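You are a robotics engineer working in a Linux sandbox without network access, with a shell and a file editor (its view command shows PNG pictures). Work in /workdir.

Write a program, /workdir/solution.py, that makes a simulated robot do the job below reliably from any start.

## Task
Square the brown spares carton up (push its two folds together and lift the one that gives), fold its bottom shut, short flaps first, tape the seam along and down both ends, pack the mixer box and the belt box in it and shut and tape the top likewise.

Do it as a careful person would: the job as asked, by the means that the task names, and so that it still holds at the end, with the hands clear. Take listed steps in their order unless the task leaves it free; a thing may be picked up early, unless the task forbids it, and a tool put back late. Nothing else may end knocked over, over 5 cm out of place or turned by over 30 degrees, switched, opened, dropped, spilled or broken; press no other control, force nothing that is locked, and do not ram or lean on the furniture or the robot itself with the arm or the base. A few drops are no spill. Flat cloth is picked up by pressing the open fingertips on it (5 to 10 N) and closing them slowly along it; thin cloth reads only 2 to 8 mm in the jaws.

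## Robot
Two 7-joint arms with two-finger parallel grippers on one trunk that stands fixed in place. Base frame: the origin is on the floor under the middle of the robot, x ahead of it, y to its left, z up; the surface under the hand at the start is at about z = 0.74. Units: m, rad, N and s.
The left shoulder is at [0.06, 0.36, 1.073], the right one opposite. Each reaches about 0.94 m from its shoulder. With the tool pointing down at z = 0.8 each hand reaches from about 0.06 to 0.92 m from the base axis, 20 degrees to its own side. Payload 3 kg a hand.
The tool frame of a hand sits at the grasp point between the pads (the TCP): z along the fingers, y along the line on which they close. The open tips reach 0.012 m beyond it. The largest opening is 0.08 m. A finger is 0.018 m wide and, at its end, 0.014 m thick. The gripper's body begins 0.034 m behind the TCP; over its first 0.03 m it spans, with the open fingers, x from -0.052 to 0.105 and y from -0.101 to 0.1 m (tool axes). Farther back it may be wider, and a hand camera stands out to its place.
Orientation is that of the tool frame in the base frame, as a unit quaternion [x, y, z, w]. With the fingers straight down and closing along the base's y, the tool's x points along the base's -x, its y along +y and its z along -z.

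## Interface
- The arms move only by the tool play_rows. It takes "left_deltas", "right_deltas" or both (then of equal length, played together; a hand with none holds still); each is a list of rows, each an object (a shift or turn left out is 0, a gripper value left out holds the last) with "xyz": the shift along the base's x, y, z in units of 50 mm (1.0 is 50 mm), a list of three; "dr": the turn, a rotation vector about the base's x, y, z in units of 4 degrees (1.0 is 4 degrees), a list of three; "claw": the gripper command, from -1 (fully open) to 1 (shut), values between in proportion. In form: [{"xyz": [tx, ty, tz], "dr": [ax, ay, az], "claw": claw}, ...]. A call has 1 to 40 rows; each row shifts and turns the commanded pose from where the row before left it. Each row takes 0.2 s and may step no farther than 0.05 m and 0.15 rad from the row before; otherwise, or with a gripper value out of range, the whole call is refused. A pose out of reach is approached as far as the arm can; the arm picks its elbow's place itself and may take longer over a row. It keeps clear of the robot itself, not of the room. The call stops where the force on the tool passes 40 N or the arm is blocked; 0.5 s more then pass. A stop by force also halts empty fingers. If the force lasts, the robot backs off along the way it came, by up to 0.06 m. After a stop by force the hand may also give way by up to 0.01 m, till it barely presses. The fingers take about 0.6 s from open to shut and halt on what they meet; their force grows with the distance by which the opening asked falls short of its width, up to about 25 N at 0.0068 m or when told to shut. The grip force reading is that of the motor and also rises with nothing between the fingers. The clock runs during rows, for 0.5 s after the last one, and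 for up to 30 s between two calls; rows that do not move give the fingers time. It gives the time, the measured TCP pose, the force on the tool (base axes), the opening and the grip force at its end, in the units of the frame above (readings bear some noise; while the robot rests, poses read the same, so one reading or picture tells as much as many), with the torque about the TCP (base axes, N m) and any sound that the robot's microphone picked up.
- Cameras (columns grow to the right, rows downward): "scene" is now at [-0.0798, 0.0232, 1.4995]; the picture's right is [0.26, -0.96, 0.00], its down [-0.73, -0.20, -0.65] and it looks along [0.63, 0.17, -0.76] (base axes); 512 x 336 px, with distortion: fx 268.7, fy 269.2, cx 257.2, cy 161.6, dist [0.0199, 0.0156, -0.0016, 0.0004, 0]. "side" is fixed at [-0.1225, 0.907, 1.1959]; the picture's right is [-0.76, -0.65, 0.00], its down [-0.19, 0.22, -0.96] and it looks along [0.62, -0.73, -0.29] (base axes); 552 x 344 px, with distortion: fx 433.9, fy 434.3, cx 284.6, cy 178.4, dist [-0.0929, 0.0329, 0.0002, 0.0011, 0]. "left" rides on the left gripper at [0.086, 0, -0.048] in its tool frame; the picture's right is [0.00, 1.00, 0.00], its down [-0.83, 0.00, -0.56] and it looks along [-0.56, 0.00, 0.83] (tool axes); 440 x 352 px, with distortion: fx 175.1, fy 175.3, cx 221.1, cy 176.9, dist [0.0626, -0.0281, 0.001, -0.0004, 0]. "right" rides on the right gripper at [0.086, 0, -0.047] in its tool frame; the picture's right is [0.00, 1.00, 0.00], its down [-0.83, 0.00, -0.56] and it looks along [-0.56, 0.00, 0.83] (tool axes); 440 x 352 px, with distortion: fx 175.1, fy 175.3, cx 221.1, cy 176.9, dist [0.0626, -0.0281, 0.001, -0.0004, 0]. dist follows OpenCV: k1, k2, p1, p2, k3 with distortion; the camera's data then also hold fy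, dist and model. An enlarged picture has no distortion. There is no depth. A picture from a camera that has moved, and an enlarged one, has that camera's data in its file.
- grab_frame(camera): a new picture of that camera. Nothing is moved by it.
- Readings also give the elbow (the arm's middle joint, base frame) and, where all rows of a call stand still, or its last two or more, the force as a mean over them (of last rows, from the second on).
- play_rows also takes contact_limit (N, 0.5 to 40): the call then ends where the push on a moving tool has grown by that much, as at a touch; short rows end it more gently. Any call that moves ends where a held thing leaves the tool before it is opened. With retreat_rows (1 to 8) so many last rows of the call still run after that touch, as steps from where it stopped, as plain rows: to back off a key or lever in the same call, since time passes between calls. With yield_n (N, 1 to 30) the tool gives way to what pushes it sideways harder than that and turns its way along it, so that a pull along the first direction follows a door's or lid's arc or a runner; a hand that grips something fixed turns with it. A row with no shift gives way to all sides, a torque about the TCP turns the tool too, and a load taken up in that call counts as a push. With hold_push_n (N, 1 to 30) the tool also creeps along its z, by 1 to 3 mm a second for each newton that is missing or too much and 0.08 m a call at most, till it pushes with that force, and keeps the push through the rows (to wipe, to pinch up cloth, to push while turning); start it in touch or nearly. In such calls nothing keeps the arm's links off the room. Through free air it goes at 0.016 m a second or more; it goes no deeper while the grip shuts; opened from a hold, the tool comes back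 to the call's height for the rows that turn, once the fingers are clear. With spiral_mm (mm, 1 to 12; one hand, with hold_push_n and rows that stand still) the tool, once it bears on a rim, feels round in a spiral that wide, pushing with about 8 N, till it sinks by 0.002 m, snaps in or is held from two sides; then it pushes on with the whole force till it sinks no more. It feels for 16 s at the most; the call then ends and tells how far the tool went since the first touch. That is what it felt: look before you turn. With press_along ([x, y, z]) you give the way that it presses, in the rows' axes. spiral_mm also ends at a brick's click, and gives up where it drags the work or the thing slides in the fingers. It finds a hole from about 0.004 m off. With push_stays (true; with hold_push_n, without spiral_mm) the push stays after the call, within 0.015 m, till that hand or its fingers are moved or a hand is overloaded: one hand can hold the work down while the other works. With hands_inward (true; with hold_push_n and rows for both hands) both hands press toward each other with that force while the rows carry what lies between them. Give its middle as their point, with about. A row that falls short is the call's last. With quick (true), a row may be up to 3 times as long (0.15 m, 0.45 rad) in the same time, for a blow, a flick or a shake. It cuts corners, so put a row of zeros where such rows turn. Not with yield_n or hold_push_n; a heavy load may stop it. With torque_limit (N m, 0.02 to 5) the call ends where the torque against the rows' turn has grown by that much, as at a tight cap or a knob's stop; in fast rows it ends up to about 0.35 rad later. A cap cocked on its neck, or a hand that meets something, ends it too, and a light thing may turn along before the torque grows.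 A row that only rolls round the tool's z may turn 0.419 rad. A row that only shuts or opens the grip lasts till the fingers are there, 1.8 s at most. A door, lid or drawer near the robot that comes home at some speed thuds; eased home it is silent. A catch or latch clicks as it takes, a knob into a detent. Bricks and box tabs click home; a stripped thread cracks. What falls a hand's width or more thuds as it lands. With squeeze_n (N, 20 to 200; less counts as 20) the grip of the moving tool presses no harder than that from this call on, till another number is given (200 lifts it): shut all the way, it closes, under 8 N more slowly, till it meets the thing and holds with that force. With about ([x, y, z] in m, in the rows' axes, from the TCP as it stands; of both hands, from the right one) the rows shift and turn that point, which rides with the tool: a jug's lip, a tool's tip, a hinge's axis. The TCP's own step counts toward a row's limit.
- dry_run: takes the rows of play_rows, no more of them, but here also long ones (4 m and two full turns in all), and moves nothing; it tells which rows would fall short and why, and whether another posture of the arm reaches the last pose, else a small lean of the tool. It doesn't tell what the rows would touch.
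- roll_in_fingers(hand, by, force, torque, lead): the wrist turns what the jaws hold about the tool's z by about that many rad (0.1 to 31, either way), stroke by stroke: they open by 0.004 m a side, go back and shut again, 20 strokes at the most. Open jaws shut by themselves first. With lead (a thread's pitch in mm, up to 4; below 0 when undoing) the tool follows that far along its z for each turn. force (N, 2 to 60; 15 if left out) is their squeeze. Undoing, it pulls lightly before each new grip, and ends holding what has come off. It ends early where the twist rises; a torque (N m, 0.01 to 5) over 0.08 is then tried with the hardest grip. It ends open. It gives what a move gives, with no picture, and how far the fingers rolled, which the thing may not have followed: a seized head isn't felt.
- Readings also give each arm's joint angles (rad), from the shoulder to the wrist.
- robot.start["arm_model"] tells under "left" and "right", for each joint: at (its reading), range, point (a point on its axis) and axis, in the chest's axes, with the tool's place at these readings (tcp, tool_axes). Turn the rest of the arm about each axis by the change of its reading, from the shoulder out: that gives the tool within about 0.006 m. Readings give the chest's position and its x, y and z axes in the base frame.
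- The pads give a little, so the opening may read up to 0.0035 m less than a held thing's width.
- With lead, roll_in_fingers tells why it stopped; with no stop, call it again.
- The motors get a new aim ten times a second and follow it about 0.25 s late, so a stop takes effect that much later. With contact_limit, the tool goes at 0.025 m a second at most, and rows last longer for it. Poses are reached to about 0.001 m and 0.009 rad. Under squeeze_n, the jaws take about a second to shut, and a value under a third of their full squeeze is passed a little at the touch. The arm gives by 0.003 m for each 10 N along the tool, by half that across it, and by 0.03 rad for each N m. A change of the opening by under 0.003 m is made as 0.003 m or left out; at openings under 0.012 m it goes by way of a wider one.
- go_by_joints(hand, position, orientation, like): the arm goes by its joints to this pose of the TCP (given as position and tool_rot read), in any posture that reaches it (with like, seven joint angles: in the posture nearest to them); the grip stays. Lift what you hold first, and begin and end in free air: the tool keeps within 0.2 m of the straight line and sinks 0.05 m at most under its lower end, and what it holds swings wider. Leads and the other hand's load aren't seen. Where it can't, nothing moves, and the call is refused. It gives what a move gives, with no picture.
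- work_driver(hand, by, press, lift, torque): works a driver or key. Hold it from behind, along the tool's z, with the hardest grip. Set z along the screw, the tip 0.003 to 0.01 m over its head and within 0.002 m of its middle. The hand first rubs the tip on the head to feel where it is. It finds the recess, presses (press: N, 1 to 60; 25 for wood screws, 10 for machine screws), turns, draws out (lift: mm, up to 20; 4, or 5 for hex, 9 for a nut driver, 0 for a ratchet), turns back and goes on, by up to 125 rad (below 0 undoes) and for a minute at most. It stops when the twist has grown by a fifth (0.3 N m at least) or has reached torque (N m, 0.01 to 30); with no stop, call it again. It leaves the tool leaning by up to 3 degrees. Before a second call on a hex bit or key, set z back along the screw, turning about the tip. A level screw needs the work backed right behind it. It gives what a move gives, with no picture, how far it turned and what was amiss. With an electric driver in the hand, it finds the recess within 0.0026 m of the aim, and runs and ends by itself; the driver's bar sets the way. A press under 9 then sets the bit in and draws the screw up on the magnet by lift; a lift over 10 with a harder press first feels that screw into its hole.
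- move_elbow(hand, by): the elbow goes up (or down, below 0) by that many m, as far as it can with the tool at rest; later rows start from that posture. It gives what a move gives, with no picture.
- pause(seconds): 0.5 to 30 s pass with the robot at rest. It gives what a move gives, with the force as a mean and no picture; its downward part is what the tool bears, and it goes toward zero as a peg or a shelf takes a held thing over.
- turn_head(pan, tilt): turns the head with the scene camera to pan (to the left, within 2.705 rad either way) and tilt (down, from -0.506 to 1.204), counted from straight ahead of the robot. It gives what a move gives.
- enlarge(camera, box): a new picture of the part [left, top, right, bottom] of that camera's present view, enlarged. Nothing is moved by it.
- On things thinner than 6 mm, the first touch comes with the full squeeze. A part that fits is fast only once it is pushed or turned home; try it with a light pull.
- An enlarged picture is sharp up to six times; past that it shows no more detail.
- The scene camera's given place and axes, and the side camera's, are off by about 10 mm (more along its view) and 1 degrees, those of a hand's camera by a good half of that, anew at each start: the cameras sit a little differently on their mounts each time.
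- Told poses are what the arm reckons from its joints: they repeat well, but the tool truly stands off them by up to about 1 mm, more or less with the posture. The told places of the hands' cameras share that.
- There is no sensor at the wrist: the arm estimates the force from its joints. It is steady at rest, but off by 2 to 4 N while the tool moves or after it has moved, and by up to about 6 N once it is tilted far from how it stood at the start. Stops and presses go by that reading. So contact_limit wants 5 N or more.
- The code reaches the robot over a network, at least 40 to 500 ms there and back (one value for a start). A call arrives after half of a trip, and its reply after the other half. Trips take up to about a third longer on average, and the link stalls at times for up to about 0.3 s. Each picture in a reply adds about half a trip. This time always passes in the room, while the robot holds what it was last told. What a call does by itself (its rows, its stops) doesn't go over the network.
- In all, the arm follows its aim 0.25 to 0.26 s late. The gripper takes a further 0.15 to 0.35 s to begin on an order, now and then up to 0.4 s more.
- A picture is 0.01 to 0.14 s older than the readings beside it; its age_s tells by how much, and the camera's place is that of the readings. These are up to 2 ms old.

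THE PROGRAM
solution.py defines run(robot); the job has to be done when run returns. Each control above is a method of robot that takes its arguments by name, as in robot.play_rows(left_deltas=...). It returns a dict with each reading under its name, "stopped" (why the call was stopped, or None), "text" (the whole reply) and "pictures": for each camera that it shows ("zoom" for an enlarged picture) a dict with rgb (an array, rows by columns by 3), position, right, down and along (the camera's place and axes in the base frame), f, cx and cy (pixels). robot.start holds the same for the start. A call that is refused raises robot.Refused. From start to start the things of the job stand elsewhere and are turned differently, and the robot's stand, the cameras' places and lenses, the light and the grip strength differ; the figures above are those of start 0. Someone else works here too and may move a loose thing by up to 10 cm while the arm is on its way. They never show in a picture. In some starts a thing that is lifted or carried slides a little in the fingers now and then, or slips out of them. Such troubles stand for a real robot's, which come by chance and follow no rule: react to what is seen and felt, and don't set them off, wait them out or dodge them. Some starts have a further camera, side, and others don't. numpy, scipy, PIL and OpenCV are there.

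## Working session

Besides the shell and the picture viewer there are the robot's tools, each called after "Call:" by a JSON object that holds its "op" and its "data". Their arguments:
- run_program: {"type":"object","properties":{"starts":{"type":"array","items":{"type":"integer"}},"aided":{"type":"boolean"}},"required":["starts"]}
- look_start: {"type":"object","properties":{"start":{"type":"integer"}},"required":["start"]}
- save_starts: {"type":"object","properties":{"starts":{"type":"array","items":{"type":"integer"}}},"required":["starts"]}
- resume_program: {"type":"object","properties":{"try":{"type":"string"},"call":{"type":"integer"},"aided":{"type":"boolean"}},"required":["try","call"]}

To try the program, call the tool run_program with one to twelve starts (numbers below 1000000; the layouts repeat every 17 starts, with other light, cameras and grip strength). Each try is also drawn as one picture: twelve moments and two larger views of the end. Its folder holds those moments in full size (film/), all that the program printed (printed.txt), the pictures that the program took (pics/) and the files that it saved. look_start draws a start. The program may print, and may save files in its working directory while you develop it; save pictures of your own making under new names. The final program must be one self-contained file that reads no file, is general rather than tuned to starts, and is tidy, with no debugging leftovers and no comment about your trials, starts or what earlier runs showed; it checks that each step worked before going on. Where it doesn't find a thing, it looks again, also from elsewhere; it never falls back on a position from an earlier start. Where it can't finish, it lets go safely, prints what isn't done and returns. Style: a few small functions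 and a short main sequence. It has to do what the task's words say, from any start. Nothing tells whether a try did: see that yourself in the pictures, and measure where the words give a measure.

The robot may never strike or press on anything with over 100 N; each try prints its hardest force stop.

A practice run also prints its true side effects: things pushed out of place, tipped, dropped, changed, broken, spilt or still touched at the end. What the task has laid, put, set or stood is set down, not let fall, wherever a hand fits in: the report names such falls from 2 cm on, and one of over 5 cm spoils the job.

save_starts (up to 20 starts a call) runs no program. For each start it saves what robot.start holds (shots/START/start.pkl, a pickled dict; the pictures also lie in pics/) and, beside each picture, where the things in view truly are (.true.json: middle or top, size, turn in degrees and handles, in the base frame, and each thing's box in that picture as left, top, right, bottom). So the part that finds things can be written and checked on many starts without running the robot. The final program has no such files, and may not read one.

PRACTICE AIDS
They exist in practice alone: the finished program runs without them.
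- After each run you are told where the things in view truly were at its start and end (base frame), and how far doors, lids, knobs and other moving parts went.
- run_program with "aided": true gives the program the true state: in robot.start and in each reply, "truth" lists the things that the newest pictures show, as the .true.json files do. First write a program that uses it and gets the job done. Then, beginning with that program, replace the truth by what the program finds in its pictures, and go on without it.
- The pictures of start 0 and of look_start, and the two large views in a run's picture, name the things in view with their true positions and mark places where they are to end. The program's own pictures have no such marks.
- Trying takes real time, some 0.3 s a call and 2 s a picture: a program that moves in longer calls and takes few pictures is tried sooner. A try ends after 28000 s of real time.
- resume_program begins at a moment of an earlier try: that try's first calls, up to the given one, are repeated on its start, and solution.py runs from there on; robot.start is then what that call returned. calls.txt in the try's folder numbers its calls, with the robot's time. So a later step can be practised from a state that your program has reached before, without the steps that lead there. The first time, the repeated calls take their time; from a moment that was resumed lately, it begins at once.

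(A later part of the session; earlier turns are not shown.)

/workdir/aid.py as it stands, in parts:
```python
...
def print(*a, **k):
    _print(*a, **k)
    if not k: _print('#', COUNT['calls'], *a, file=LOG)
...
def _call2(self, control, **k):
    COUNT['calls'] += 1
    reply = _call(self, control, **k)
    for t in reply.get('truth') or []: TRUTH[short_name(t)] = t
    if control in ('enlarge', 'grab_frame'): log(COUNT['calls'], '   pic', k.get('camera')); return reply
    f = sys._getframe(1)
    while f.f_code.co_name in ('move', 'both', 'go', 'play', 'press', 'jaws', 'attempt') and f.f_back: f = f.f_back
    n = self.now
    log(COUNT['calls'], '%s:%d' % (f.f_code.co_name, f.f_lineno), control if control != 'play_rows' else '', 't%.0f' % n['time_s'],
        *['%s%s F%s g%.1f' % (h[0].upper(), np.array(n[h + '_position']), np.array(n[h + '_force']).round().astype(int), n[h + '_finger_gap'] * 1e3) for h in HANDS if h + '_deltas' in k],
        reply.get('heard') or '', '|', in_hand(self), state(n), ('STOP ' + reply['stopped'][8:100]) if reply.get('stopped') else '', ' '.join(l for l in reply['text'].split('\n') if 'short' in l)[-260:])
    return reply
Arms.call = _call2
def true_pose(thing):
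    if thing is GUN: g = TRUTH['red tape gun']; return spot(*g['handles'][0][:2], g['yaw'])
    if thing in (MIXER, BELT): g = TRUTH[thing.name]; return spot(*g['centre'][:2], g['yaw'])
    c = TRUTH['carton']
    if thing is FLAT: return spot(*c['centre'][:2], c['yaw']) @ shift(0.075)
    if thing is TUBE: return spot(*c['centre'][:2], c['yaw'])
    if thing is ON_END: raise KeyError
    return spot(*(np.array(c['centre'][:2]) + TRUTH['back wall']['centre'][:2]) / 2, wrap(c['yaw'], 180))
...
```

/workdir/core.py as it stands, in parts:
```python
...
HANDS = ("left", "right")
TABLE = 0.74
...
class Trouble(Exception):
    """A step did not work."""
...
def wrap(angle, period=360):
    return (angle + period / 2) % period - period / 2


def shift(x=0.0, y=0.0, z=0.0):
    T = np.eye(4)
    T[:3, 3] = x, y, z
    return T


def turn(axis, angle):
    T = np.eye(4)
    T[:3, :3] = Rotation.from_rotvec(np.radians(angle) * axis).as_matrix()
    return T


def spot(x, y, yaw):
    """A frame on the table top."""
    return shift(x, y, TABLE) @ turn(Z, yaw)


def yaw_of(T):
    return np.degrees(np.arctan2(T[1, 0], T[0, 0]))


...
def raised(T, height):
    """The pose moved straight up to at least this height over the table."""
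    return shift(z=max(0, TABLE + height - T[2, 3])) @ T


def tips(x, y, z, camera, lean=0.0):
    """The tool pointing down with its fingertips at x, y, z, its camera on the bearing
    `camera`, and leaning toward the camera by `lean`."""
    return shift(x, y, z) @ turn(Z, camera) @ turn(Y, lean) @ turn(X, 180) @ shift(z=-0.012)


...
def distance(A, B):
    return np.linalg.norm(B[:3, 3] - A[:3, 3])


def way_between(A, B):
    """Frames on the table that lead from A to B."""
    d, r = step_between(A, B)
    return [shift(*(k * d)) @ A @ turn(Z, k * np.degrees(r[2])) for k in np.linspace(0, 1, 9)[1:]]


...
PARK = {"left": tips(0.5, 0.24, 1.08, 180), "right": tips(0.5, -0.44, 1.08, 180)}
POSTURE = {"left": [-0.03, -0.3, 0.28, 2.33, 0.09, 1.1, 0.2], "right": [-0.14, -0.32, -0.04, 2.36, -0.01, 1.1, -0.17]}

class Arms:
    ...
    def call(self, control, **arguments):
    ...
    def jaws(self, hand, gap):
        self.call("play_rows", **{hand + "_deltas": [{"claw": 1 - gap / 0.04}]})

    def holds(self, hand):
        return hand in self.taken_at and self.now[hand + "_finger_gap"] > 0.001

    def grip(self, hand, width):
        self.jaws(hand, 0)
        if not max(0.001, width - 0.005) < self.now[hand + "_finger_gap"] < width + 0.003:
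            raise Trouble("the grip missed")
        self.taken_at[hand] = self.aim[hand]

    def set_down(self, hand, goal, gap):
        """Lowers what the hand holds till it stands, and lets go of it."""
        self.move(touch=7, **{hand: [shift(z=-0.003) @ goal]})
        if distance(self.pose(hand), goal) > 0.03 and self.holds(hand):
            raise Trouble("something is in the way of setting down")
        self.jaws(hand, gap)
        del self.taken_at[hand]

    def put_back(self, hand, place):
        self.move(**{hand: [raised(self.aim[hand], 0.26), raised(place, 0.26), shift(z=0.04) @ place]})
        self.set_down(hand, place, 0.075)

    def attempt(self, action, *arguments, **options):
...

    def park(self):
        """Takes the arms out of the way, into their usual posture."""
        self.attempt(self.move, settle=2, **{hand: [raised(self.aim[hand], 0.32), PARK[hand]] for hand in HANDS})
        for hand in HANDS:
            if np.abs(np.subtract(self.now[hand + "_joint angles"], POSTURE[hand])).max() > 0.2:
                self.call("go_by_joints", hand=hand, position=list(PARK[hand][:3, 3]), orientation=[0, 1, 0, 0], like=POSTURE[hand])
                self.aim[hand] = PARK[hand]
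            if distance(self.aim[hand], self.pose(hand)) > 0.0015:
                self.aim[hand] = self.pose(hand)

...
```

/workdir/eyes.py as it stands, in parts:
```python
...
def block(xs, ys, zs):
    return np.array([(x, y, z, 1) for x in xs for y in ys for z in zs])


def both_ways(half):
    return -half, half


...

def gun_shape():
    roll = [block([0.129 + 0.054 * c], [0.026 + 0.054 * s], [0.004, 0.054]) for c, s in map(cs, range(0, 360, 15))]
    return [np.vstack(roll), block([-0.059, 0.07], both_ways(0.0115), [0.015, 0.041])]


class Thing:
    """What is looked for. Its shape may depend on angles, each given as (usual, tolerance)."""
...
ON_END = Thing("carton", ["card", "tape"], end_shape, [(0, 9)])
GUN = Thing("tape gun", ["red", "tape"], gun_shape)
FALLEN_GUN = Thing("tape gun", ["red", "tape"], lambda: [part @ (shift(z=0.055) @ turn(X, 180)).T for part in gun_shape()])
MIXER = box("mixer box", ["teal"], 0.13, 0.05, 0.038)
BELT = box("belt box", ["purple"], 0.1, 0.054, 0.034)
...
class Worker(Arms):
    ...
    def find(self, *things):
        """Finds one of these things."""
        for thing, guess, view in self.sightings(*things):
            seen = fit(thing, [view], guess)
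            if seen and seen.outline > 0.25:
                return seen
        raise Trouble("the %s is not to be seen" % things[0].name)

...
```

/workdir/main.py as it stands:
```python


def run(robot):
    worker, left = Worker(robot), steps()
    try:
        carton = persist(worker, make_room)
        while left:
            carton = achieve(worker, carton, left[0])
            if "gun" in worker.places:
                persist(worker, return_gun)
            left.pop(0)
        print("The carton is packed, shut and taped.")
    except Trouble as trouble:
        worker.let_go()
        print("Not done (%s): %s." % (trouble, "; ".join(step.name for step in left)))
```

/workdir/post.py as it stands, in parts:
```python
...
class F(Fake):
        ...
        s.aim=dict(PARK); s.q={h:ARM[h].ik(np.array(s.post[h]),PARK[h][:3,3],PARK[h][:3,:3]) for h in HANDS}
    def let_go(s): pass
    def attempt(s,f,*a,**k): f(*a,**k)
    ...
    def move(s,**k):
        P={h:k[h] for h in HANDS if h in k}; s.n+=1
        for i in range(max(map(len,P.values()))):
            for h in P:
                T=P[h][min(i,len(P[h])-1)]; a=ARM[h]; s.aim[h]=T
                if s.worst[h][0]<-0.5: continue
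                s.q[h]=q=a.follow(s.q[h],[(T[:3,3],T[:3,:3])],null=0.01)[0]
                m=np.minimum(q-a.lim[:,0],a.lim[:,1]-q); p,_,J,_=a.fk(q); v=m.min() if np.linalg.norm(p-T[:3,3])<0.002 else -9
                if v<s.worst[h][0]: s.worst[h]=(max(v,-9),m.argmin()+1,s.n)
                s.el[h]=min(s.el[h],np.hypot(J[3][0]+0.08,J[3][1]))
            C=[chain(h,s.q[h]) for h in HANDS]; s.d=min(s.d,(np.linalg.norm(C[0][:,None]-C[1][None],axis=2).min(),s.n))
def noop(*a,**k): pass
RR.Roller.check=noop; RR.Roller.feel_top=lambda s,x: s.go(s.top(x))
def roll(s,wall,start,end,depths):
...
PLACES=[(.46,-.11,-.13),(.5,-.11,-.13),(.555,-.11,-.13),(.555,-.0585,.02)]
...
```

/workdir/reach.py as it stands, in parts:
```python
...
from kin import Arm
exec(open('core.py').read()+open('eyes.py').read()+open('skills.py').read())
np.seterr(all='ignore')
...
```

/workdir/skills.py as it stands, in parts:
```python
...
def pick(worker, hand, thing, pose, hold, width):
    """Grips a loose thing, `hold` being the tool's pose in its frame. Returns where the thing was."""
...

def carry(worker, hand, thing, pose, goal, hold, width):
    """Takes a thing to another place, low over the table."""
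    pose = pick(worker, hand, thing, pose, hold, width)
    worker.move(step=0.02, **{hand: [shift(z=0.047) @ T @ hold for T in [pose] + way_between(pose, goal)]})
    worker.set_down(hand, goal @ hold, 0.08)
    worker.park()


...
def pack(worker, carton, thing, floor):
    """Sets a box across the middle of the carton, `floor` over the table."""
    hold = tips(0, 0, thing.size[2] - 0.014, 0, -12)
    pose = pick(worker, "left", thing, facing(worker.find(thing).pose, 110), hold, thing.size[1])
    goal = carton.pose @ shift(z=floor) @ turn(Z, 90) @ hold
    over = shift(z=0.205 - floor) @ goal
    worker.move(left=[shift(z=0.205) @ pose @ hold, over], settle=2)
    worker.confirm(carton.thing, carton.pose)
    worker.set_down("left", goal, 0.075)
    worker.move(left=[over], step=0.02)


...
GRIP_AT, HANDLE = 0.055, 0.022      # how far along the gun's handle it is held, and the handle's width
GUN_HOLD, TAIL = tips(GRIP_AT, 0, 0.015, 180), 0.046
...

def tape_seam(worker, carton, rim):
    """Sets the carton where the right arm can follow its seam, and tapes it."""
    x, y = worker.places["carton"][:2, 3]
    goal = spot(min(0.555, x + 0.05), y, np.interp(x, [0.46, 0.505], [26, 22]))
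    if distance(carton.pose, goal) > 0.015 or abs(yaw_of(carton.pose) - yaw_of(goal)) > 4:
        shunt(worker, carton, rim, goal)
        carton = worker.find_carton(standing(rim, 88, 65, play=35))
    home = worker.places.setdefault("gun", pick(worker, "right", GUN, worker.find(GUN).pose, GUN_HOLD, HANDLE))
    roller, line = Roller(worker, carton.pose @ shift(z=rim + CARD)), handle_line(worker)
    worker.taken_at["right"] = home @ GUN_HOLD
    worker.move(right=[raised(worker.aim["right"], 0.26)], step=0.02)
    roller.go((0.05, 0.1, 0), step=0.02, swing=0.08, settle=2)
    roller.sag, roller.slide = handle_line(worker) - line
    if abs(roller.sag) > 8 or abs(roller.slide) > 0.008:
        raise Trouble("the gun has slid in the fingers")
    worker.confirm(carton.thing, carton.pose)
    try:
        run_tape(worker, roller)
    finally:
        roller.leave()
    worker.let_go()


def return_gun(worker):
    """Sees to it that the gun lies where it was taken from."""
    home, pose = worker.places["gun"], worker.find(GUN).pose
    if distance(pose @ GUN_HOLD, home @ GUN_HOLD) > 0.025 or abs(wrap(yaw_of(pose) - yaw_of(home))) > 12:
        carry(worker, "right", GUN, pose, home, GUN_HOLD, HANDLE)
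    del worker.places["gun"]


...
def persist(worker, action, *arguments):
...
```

```bash
cd /workdir && python3 - <<'E'
def sub(f,a,b):
    s=open(f).read(); assert s.count(a)==1,(f,a,s.count(a)); open(f,'w').write(s.replace(a,b))
sub('eyes.py','''FALLEN_GUN = Thing("tape gun", ["red", "tape"], lambda: [part @ (shift(z=0.055) @ turn(X, 180)).T for part in gun_shape()])
''','''FLIPPED_GUN = Thing("tape gun", ["red", "tape"], partial(gun_shape, shift(z=0.046) @ turn(Y, -4) @ turn(X, 180)))
''')
sub('eyes.py','''def gun_shape():
''','''def gun_shape(lie):
''')
sub('eyes.py','''    return [np.vstack(roll), block([-0.059, 0.07], both_ways(0.0115), [0.015, 0.041])]''','''    return [np.vstack(roll) @ lie.T, block([-0.059, 0.07], both_ways(0.0115), [0.015, 0.041]) @ lie.T]''')
sub('eyes.py','''GUN = Thing("tape gun", ["red", "tape"], gun_shape)''','''GUN = Thing("tape gun", ["red", "tape"], partial(gun_shape, shift()))''')
# core
sub('core.py','''POSTURE = {"left": [-0.03, -0.3, 0.28, 2.33, 0.09, 1.1, 0.2], "right": [-0.14, -0.32, -0.04, 2.36, -0.01, 1.1, -0.17]}''',
 '''POSTURE = {"left": [0.39, -0.29, -0.12, 2.33, -0.04, 1.1, 0.3], "right": [-0.24, -0.32, 0.06, 2.36, 0.02, 1.1, -0.2]}''')
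sub('core.py','''    def set_down(self, hand, goal, gap):
''','''    def release(self, hand, gap=0.075):
        self.jaws(hand, gap)
        self.taken_at.pop(hand, None)

    def set_down(self, hand, goal, gap=0.075):
''')
sub('core.py','''        self.jaws(hand, gap)
        del self.taken_at[hand]
''','''        self.release(hand, gap)
''')
sub('core.py','''        self.set_down(hand, place, 0.075)
''','''        self.set_down(hand, place)
''')
sub('skills.py','''    worker.set_down("left", goal, 0.075)
''','''    worker.set_down("left", goal)
''')
s=open('core.py').read(); i=s.index('    def park(self):')
s=s[:i]+'''    def withdraw(self, hand):
        """Draws a hand back along its fingers and up. A cramped arm lifts its elbow and tries again."""
        for _ in range(3):
            try:
                if self.aim[hand][2, 3] < TABLE + 0.29:
                    back = self.aim[hand] @ shift(z=-0.08)
                    self.move(step=0.025, **{hand: [back, raised(back, 0.32)]})
                return
            except Trouble:
                self.attempt(self.call, "move_elbow", hand=hand, by=0.15)
                self.attempt(self.move, step=0.02, **{hand: [shift(z=0.03) @ self.aim[hand]]})

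    def park(self):
        """Takes the arms out of the way, into their usual posture: elbows up and out."""
        self.attempt(self.move, settle=2, **{hand: [raised(self.aim[hand], 0.32), PARK[hand]] for hand in HANDS})
        for hand in HANDS:
            if self.aim[hand][2, 3] < TABLE + 0.28:
                raise Trouble("the %s arm is stuck" % hand)
            if np.abs(np.subtract(self.now[hand + "_joint angles"], POSTURE[hand])).max() > 0.15:
                self.call("go_by_joints", hand=hand, position=list(PARK[hand][:3, 3]), orientation=[0, 1, 0, 0], like=POSTURE[hand])
                self.aim[hand] = PARK[hand]
            if distance(self.aim[hand], self.pose(hand)) > 0.0015:
                self.aim[hand] = self.pose(hand)

    def let_go(self):
        """Returns what is held to where it was, and draws the hands back."""
        for hand in sorted(HANDS, key=self.holds):
            self.aim[hand] = self.pose(hand)
            if self.holds(hand):
                self.attempt(self.put_back, hand, self.taken_at[hand])
            self.release(hand)
            self.withdraw(hand)
        self.attempt(self.park)
'''
open('core.py','w').write(s)
# skills
s=open('skills.py').read(); i=s.index('def tape_seam(')
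s=s[:i]+'''def turn_gun_over(worker, pose, home):
    """The left hand takes the hanging gun by the end of its handle and twirls it, and the right one grips it anew."""
    x, y = worker.places["carton"][:2, 3]
    pick(worker, "right", FLIPPED_GUN, pose, tips(GRIP_AT - 0.03, 0, 0.008, 180, 4), HANDLE)
    right = tips(x - 0.03, y - 0.24, TABLE + 0.25, 120, -70)
    left = right @ shift(0.075) @ turn(Y, -90) @ turn(Z, 90)
    worker.move(right=[raised(worker.aim["right"], 0.27), tips(x, y - 0.26, TABLE + 0.27, 120), right], step=0.02, swing=0.08)
    worker.move(left=[left @ shift(z=-0.07), left], gap=0.08, step=0.025, settle=2)
    worker.grip("left", 0.026)
    worker.release("right")
    worker.move(right=[right @ shift(z=-0.09)])
    worker.move(left=[left @ turn(Z, angle) for angle in (90, 180)], swing=0.1)
    worker.move(right=[right @ shift(-0.03, 0, -0.09), right @ shift(-0.03)], step=0.02, settle=2)
    worker.grip("right", HANDLE)
    worker.taken_at["right"] = home @ GUN_HOLD
    worker.release("left")
    worker.move(left=[worker.aim["left"] @ shift(z=-0.07), shift(z=0.06) @ PARK["left"] @ turn(Z, 90)])
    worker.let_go()


def settle_gun(worker):
    """Sees to it that the gun lies as it lay when it was taken. Returns its pose."""
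    for _ in range(4):
        seen = worker.find(GUN, FLIPPED_GUN)
        home = worker.places.get("gun", seen.pose)
        moved, turned = distance(seen.pose @ GUN_HOLD, home @ GUN_HOLD), abs(wrap(yaw_of(seen.pose) - yaw_of(home)))
        if seen.thing is FLIPPED_GUN:
            turn_gun_over(worker, seen.pose, home)
        elif moved > 0.025 or turned > 12:
            carry(worker, "right", GUN, seen.pose, home, GUN_HOLD, HANDLE, lift=0.047 if moved < 0.1 and turned < 30 else 0.235)
        else:
            return seen.pose
    raise Trouble("the gun does not stay in its place")


'''+s[i:s.index('\n\ndef return_gun')]
open('skills.py','w').write(s)
sub('skills.py','pick(worker, "right", GUN, worker.find(GUN).pose, GUN_HOLD, HANDLE))','pick(worker, "right", GUN, settle_gun(worker), GUN_HOLD, HANDLE))')
sub('skills.py','''def carry(worker, hand, thing, pose, goal, hold, width):
    """Takes a thing to another place, low over the table."""
    pose = pick(worker, hand, thing, pose, hold, width)
    worker.move(step=0.02, **{hand: [shift(z=0.047) @ T @ hold for T in [pose] + way_between(pose, goal)]})
''','''def carry(worker, hand, thing, pose, goal, hold, width, lift=0.047):
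    """Takes a thing to another place on the table."""
    pose = pick(worker, hand, thing, pose, hold, width)
    way = [shift(z=lift) @ T for T in [pose] + way_between(pose, goal)] + [shift(z=0.04) @ goal]
    worker.move(step=0.02, **{hand: [T @ hold for T in way]})
''')
sub('main.py','''                persist(worker, return_gun)
''','''                persist(worker, settle_gun)
                del worker.places["gun"]
''')
sub('aid.py','if thing is GUN:','if thing in (GUN, FLIPPED_GUN):')
sub('aid.py',"""for h in HANDS if h + '_deltas' in k],""","""for h in HANDS if h + '_deltas' in k],
        *['e%s%.2f' % (h[0], np.hypot(n[h + '_elbow'][0] + 0.08, n[h + '_elbow'][1])) for h in HANDS if np.hypot(n[h + '_elbow'][0] + 0.08, n[h + '_elbow'][1]) < 0.25],
        *([np.array(n[k['hand'] + '_joint angles']).round(2)] if 'hand' in k else []),""")
E
tail -c 300 skills.py; cat >> post.py <<'E'
E
cat > t.py <<'E'
from post import *
np.set_printoptions(precision=2,suppress=True,linewidth=200)
F.release=noop
for x,y,_ in PLACES:
  for gy in (90,0,-60):
    w=F(POSTURE); w.places['carton']=spot(x,y,-10)
    RR.turn_gun_over(w,spot(.43,y-.4,gy),spot(.5,y-.38,15)); print(x,y,gy,w,{h:round(e,2) for h,e in w.el.items()}, [q['left'][6].round(2) for q in w.Q[3:7]], w.Q[-1]['left'][6].round(2))
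E
python3 t.py
```

```text
roller.slide = handle_line(worker) - line
    if abs(roller.sag) > 8 or abs(roller.slide) > 0.008:
        raise Trouble("the gun has slid in the fingers")
    worker.confirm(carton.thing, carton.pose)
    try:
        run_tape(worker, roller)
    finally:
        roller.leave()
    worker.let_go()Traceback (most recent call last):
  File "/workdir/t.py", line 7, in <module>
    RR.turn_gun_over(w,spot(.43,y-.4,gy),spot(.5,y-.38,15)); print(x,y,gy,w,{h:round(e,2) for h,e in w.el.items()}, [q['left'][6].round(2) for q in w.Q[3:7]], w.Q[-1]['left'][6].round(2))
                                                                                                                                                               ~~~^^^^
IndexError: list index out of range
```

```bash
cd /workdir && echo >> skills.py && sed -i "s/\[q\['left'\]\[6\].round(2) for q in w.Q\[3:7\]\], w.Q\[-1\]\['left'\]\[6\].round(2))/[float(q['left'][6].round(2)) for q in w.Q[3:]])/" t.py && sed -i 's/^    def let_go(s): pass/    def let_go(s): pass\n    def release(s,*a): pass/' post.py && python3 - <<'E'
s=open('/workdir/post.py').read()
s=s.replace("s.d=min(s.d,(np.linalg.norm(C[0][:,None]-C[1][None],axis=2).min(),s.n))\ndef noop","s.d=min(s.d,(np.linalg.norm(C[0][:,None]-C[1][None],axis=2).min(),s.n))\n        s.Q.append(dict(s.q))\ndef noop")
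open('/workdir/post.py','w').write(s)
E
python3 t.py;  python3 post.py "[(0.24,-0.09),(0.39,-0.24),(0.54,-0.39)]"
```

```text
0.46 -0.11 90 -0.71 j7 m6   0.30 j4 m1  d0.18 m7 low9.00 {'left': np.float64(0.32), 'right': np.float64(0.35)} [-1.41, -1.41, -4.36, -4.36, -4.36]
0.46 -0.11 0 -0.71 j7 m6   0.34 j4 m1  d0.18 m7 low9.00 {'left': np.float64(0.32), 'right': np.float64(0.35)} [-1.41, -1.41, -4.36, -4.36, -4.36]
0.46 -0.11 -60 -0.71 j7 m6   0.34 j4 m1  d0.19 m4 low9.00 {'left': np.float64(0.32), 'right': np.float64(0.32)} [-1.41, -1.41, -4.36, -4.36, -4.36]
0.5 -0.11 90 -0.78 j7 m6   0.30 j4 m1  d0.19 m7 low9.00 {'left': np.float64(0.33), 'right': np.float64(0.38)} [-1.47, -1.47, -4.43, -4.43, -4.43]
0.5 -0.11 0 -0.78 j7 m6   0.34 j4 m1  d0.19 m7 low9.00 {'left': np.float64(0.33), 'right': np.float64(0.37)} [-1.47, -1.47, -4.43, -4.43, -4.43]
0.5 -0.11 -60 -0.78 j7 m6   0.34 j4 m1  d0.20 m4 low9.00 {'left': np.float64(0.33), 'right': np.float64(0.35)} [-1.47, -1.47, -4.43, -4.43, -4.43]
0.555 -0.11 90 -0.91 j7 m6   0.30 j4 m1  d0.19 m7 low9.00 {'left': np.float64(0.34), 'right': np.float64(0.39)} [-1.55, -1.55, -4.56, -4.56, -4.56]
0.555 -0.11 0 -0.91 j7 m6   0.34 j4 m1  d0.20 m4 low9.00 {'left': np.float64(0.34), 'right': np.float64(0.37)} [-1.55, -1.55, -4.56, -4.56, -4.56]
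0.555 -0.11 -60 -0.91 j7 m6   0.34 j4 m1  d0.21 m4 low9.00 {'left': np.float64(0.34), 'right': np.float64(0.35)} [-1.55, -1.55, -4.56, -4.56, -4.56]
0.555 -0.0585 90 -0.89 j7 m6   0.25 j4 m1  d0.21 m7 low9.00 {'left': np.float64(0.35), 'right': np.float64(0.38)} [-1.61, -1.61, -4.54, -4.54, -4.54]
0.555 -0.0585 0 -0.89 j7 m6   0.29 j4 m1  d0.22 m4 low9.00 {'left': np.float64(0.35), 'right': np.float64(0.35)} [-1.61, -1.61, -4.54, -4.54, -4.54]
0.555 -0.0585 -60 -0.89 j7 m6   0.29 j4 m1  d0.22 m4 low9.00 {'left': np.float64(0.35), 'right': np.float64(0.32)} [-1.61, -1.61, -4.54, -4.54, -4.54]
square  |  0.56j4 e0.41  0.49j4 e0.36 d0.14 |  0.56j4 e0.40  0.49j4 e0.37 d0.14 |  0.56j4 e0.38  0.48j4 e0.38 d0.14
swing1  |  0.18j4 e0.16       -       d0.25 |  0.17j4 e0.32       -       d0.25 |  0.16j4 e0.32       -       d0.24
shortB  |  0.57j4 e0.34  0.44j4 e0.43 d0.18 |  0.57j4 e0.33  0.44j4 e0.43 d0.19 |  0.57j4 e0.32  0.44j4 e0.44 d0.20
longB   |  0.72j4 e0.35  0.24j4 e0.39 d0.17 |  0.72j4 e0.34  0.25j4 e0.39 d0.17 |  0.72j4 e0.33  0.26j4 e0.38 d0.17
shuntB  |  0.36j4 e0.32  0.76j4 e0.41 d0.22 |  0.36j4 e0.31  0.76j4 e0.41 d0.22 |  0.36j4 e0.29  0.76j4 e0.41 d0.23multiprocessing.pool.RemoteTraceback: 
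"""
Traceback (most recent call last):
  File "/workdir/post.py", line 43, in job
    if name=='tapeB': RR.tape_seam(w,st(.176,88,50,T),.176)
                      ~~~~~~~~~~~~^^^^^^^^^^^^^^^^^^^^^^^^^
  File "<string>", line 941, in tape_seam
  File "<string>", line 922, in settle_gun
TypeError: Fake.find() takes 2 positional arguments but 3 were given
"""

The above exception was the direct cause of the following exception:

Traceback (most recent call last):
  File "/workdir/post.py", line 63, in <module>
    R=pool.map(job,[(name,posture(l,r),p) for p in PLACES])
TypeError: Fake.find() takes 2 positional arguments but 3 were given
```

```bash
cd /workdir && cat core.py
```

```text
"""Squares up a flat carton, shuts and tapes its bottom, packs two boxes in it, and shuts and tapes its top.

Lengths are in metres and angles in degrees. Poses are 4 x 4 matrices in the base frame.
"""
from collections import namedtuple
from functools import partial
from itertools import islice

import cv2
import numpy as np
from scipy.optimize import least_squares
from scipy.spatial.transform import Rotation
from scipy.stats import siegelslopes

X, Y, Z = np.eye(3)
HANDS = ("left", "right")
TABLE = 0.74
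LENGTH, WIDTH, WALL, FLAP, CARD = 0.22, 0.15, 0.102, 0.075, 0.003
END = LENGTH / 2 + CARD
UPSIDE_DOWN, UPRIGHT = 0.176, 0.102     # height of the standing carton's rim


class Trouble(Exception):
    """A step did not work."""


# Geometry

def cs(angle):
    return np.cos(np.radians(angle)), np.sin(np.radians(angle))


def wrap(angle, period=360):
    return (angle + period / 2) % period - period / 2


def shift(x=0.0, y=0.0, z=0.0):
    T = np.eye(4)
    T[:3, 3] = x, y, z
    return T


def turn(axis, angle):
    T = np.eye(4)
    T[:3, :3] = Rotation.from_rotvec(np.radians(angle) * axis).as_matrix()
    return T


def spot(x, y, yaw):
    """A frame on the table top."""
    return shift(x, y, TABLE) @ turn(Z, yaw)


def yaw_of(T):
    return np.degrees(np.arctan2(T[1, 0], T[0, 0]))


def facing(T, yaw):
    """The frame or its half turn, whichever is nearer to this yaw."""
    return T @ turn(Z, 180 * (abs(wrap(yaw_of(T) - yaw)) > 90))


def raised(T, height):
    """The pose moved straight up to at least this height over the table."""
    return shift(z=max(0, TABLE + height - T[2, 3])) @ T


def tips(x, y, z, camera, lean=0.0):
    """The tool pointing down with its fingertips at x, y, z, its camera on the bearing
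    `camera`, and leaning toward the camera by `lean`."""
    return shift(x, y, z) @ turn(Z, camera) @ turn(Y, lean) @ turn(X, 180) @ shift(z=-0.012)


def step_between(A, B):
    return B[:3, 3] - A[:3, 3], Rotation.from_matrix(B[:3, :3] @ A[:3, :3].T).as_rotvec()


def distance(A, B):
    return np.linalg.norm(B[:3, 3] - A[:3, 3])


def way_between(A, B):
    """Frames on the table that lead from A to B."""
    d, r = step_between(A, B)
    return [shift(*(k * d)) @ A @ turn(Z, k * np.degrees(r[2])) for k in np.linspace(0, 1, 9)[1:]]


# Moving

PARK = {"left": tips(0.5, 0.24, 1.08, 180), "right": tips(0.5, -0.44, 1.08, 180)}
POSTURE = {"left": [0.39, -0.29, -0.12, 2.33, -0.04, 1.1, 0.3], "right": [-0.24, -0.32, 0.06, 2.36, 0.02, 1.1, -0.2]}


class Arms:
    """Moves the hands through absolute poses, and knows where each took what it holds."""

    def __init__(self, robot):
        self.robot, self.now, self.sounds, self.taken_at = robot, dict(robot.start), "", {}
        self.aim = {hand: self.pose(hand) for hand in HANDS}

    def call(self, control, **arguments):
        try:
            reply = getattr(self.robot, control)(**arguments)
        except self.robot.Refused as refusal:
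            raise Trouble(str(refusal))
        self.now.update(reply)
        self.sounds += str(reply.get("heard") or "")
        return reply

    def pose(self, hand):
        T = shift(*self.now[hand + "_position"])
        T[:3, :3] = Rotation.from_quat(self.now[hand + "_tool_rot"]).as_matrix()
        return T

    def rows(self, paths, step, swing):
        rows = {hand: [] for hand in paths}
        for i in range(max(map(len, paths.values()))):
            goals = {hand: path[min(i, len(path) - 1)] for hand, path in paths.items()}
            steps = {hand: step_between(self.aim[hand], goal) for hand, goal in goals.items()}
            n = 1 + int(max(max(np.linalg.norm(d) / step, np.linalg.norm(r) / swing) for d, r in steps.values()))
            for hand, (d, r) in steps.items():
                rows[hand] += [{"xyz": list(d / n / 0.05), "dr": list(np.degrees(r) / n / 4)} for _ in range(n)]
            self.aim.update(goals)
        return rows

    def move(self, step=0.04, swing=0.13, gap=None, settle=0, touch=None, **paths):
        """Takes each hand named through its poses. With `touch` it may end early, at that force."""
        rows = self.rows(paths, step, swing)
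        for played in rows.values():
            played += [{"xyz": [0, 0, 0]} for _ in range(settle)]
            if gap is not None:
                played[0]["claw"] = 1 - gap / 0.04
        for i in range(0, len(played), 40):
            part = {hand + "_deltas": rows[hand][i:i + 40] for hand in rows}
            reply = self.call("play_rows", **part, **({"contact_limit": touch} if touch else {}))
            if reply["stopped"]:
                break
        off = max(distance(self.aim[hand], self.pose(hand)) for hand in rows)
        if reply["stopped"] or off > (0.004 if "short" in reply["text"] else 0.02):
            self.aim.update({hand: self.pose(hand) for hand in rows})
            if not (touch and reply["stopped"]):
                raise Trouble(reply["stopped"] or "a pose was out of reach")

    def both(self, frames, path, **options):
        """The left hand follows the path, the right one its image half a turn about the frame's z."""
        frames = np.reshape(frames, (-1, 4, 4))
        self.move(left=[F @ T for F in frames for T in path], right=[F @ turn(Z, 180) @ T for F in frames for T in path], **options)

    def jaws(self, hand, gap):
        self.call("play_rows", **{hand + "_deltas": [{"claw": 1 - gap / 0.04}]})

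    def holds(self, hand):
        return hand in self.taken_at and self.now[hand + "_finger_gap"] > 0.001

    def grip(self, hand, width):
        self.jaws(hand, 0)
        if not max(0.001, width - 0.005) < self.now[hand + "_finger_gap"] < width + 0.003:
            raise Trouble("the grip missed")
        self.taken_at[hand] = self.aim[hand]

    def release(self, hand, gap=0.075):
        self.jaws(hand, gap)
        self.taken_at.pop(hand, None)

    def set_down(self, hand, goal, gap=0.075):
        """Lowers what the hand holds till it stands, and lets go of it."""
        self.move(touch=7, **{hand: [shift(z=-0.003) @ goal]})
        if distance(self.pose(hand), goal) > 0.03 and self.holds(hand):
            raise Trouble("something is in the way of setting down")
        self.release(hand, gap)

    def put_back(self, hand, place):
        self.move(**{hand: [raised(self.aim[hand], 0.26), raised(place, 0.26), shift(z=0.04) @ place]})
        self.set_down(hand, place)

    def attempt(self, action, *arguments, **options):
        """Does what can be done of an action that nothing depends on."""
        try:
            action(*arguments, **options)
        except Trouble as trouble:
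            print("Cut short:", trouble)

    def withdraw(self, hand):
        """Draws a hand back along its fingers and up. A cramped arm lifts its elbow and tries again."""
        for _ in range(3):
            try:
                if self.aim[hand][2, 3] < TABLE + 0.29:
                    back = self.aim[hand] @ shift(z=-0.08)
                    self.move(step=0.025, **{hand: [back, raised(back, 0.32)]})
                return
            except Trouble:
                self.attempt(self.call, "move_elbow", hand=hand, by=0.15)
                self.attempt(self.move, step=0.02, **{hand: [shift(z=0.03) @ self.aim[hand]]})

    def park(self):
        """Takes the arms out of the way, into their usual posture: elbows up and out."""
        self.attempt(self.move, settle=2, **{hand: [raised(self.aim[hand], 0.32), PARK[hand]] for hand in HANDS})
        for hand in HANDS:
            if self.aim[hand][2, 3] < TABLE + 0.28:
                raise Trouble("the %s arm is stuck" % hand)
            if np.abs(np.subtract(self.now[hand + "_joint angles"], POSTURE[hand])).max() > 0.15:
                self.call("go_by_joints", hand=hand, position=list(PARK[hand][:3, 3]), orientation=[0, 1, 0, 0], like=POSTURE[hand])
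                self.aim[hand] = PARK[hand]
            if distance(self.aim[hand], self.pose(hand)) > 0.0015:
                self.aim[hand] = self.pose(hand)

    def let_go(self):
        """Returns what is held to where it was, and draws the hands back."""
        for hand in sorted(HANDS, key=self.holds):
            self.aim[hand] = self.pose(hand)
            if self.holds(hand):
                self.attempt(self.put_back, hand, self.taken_at[hand])
            self.release(hand)
            self.withdraw(hand)
        self.attempt(self.park)
```

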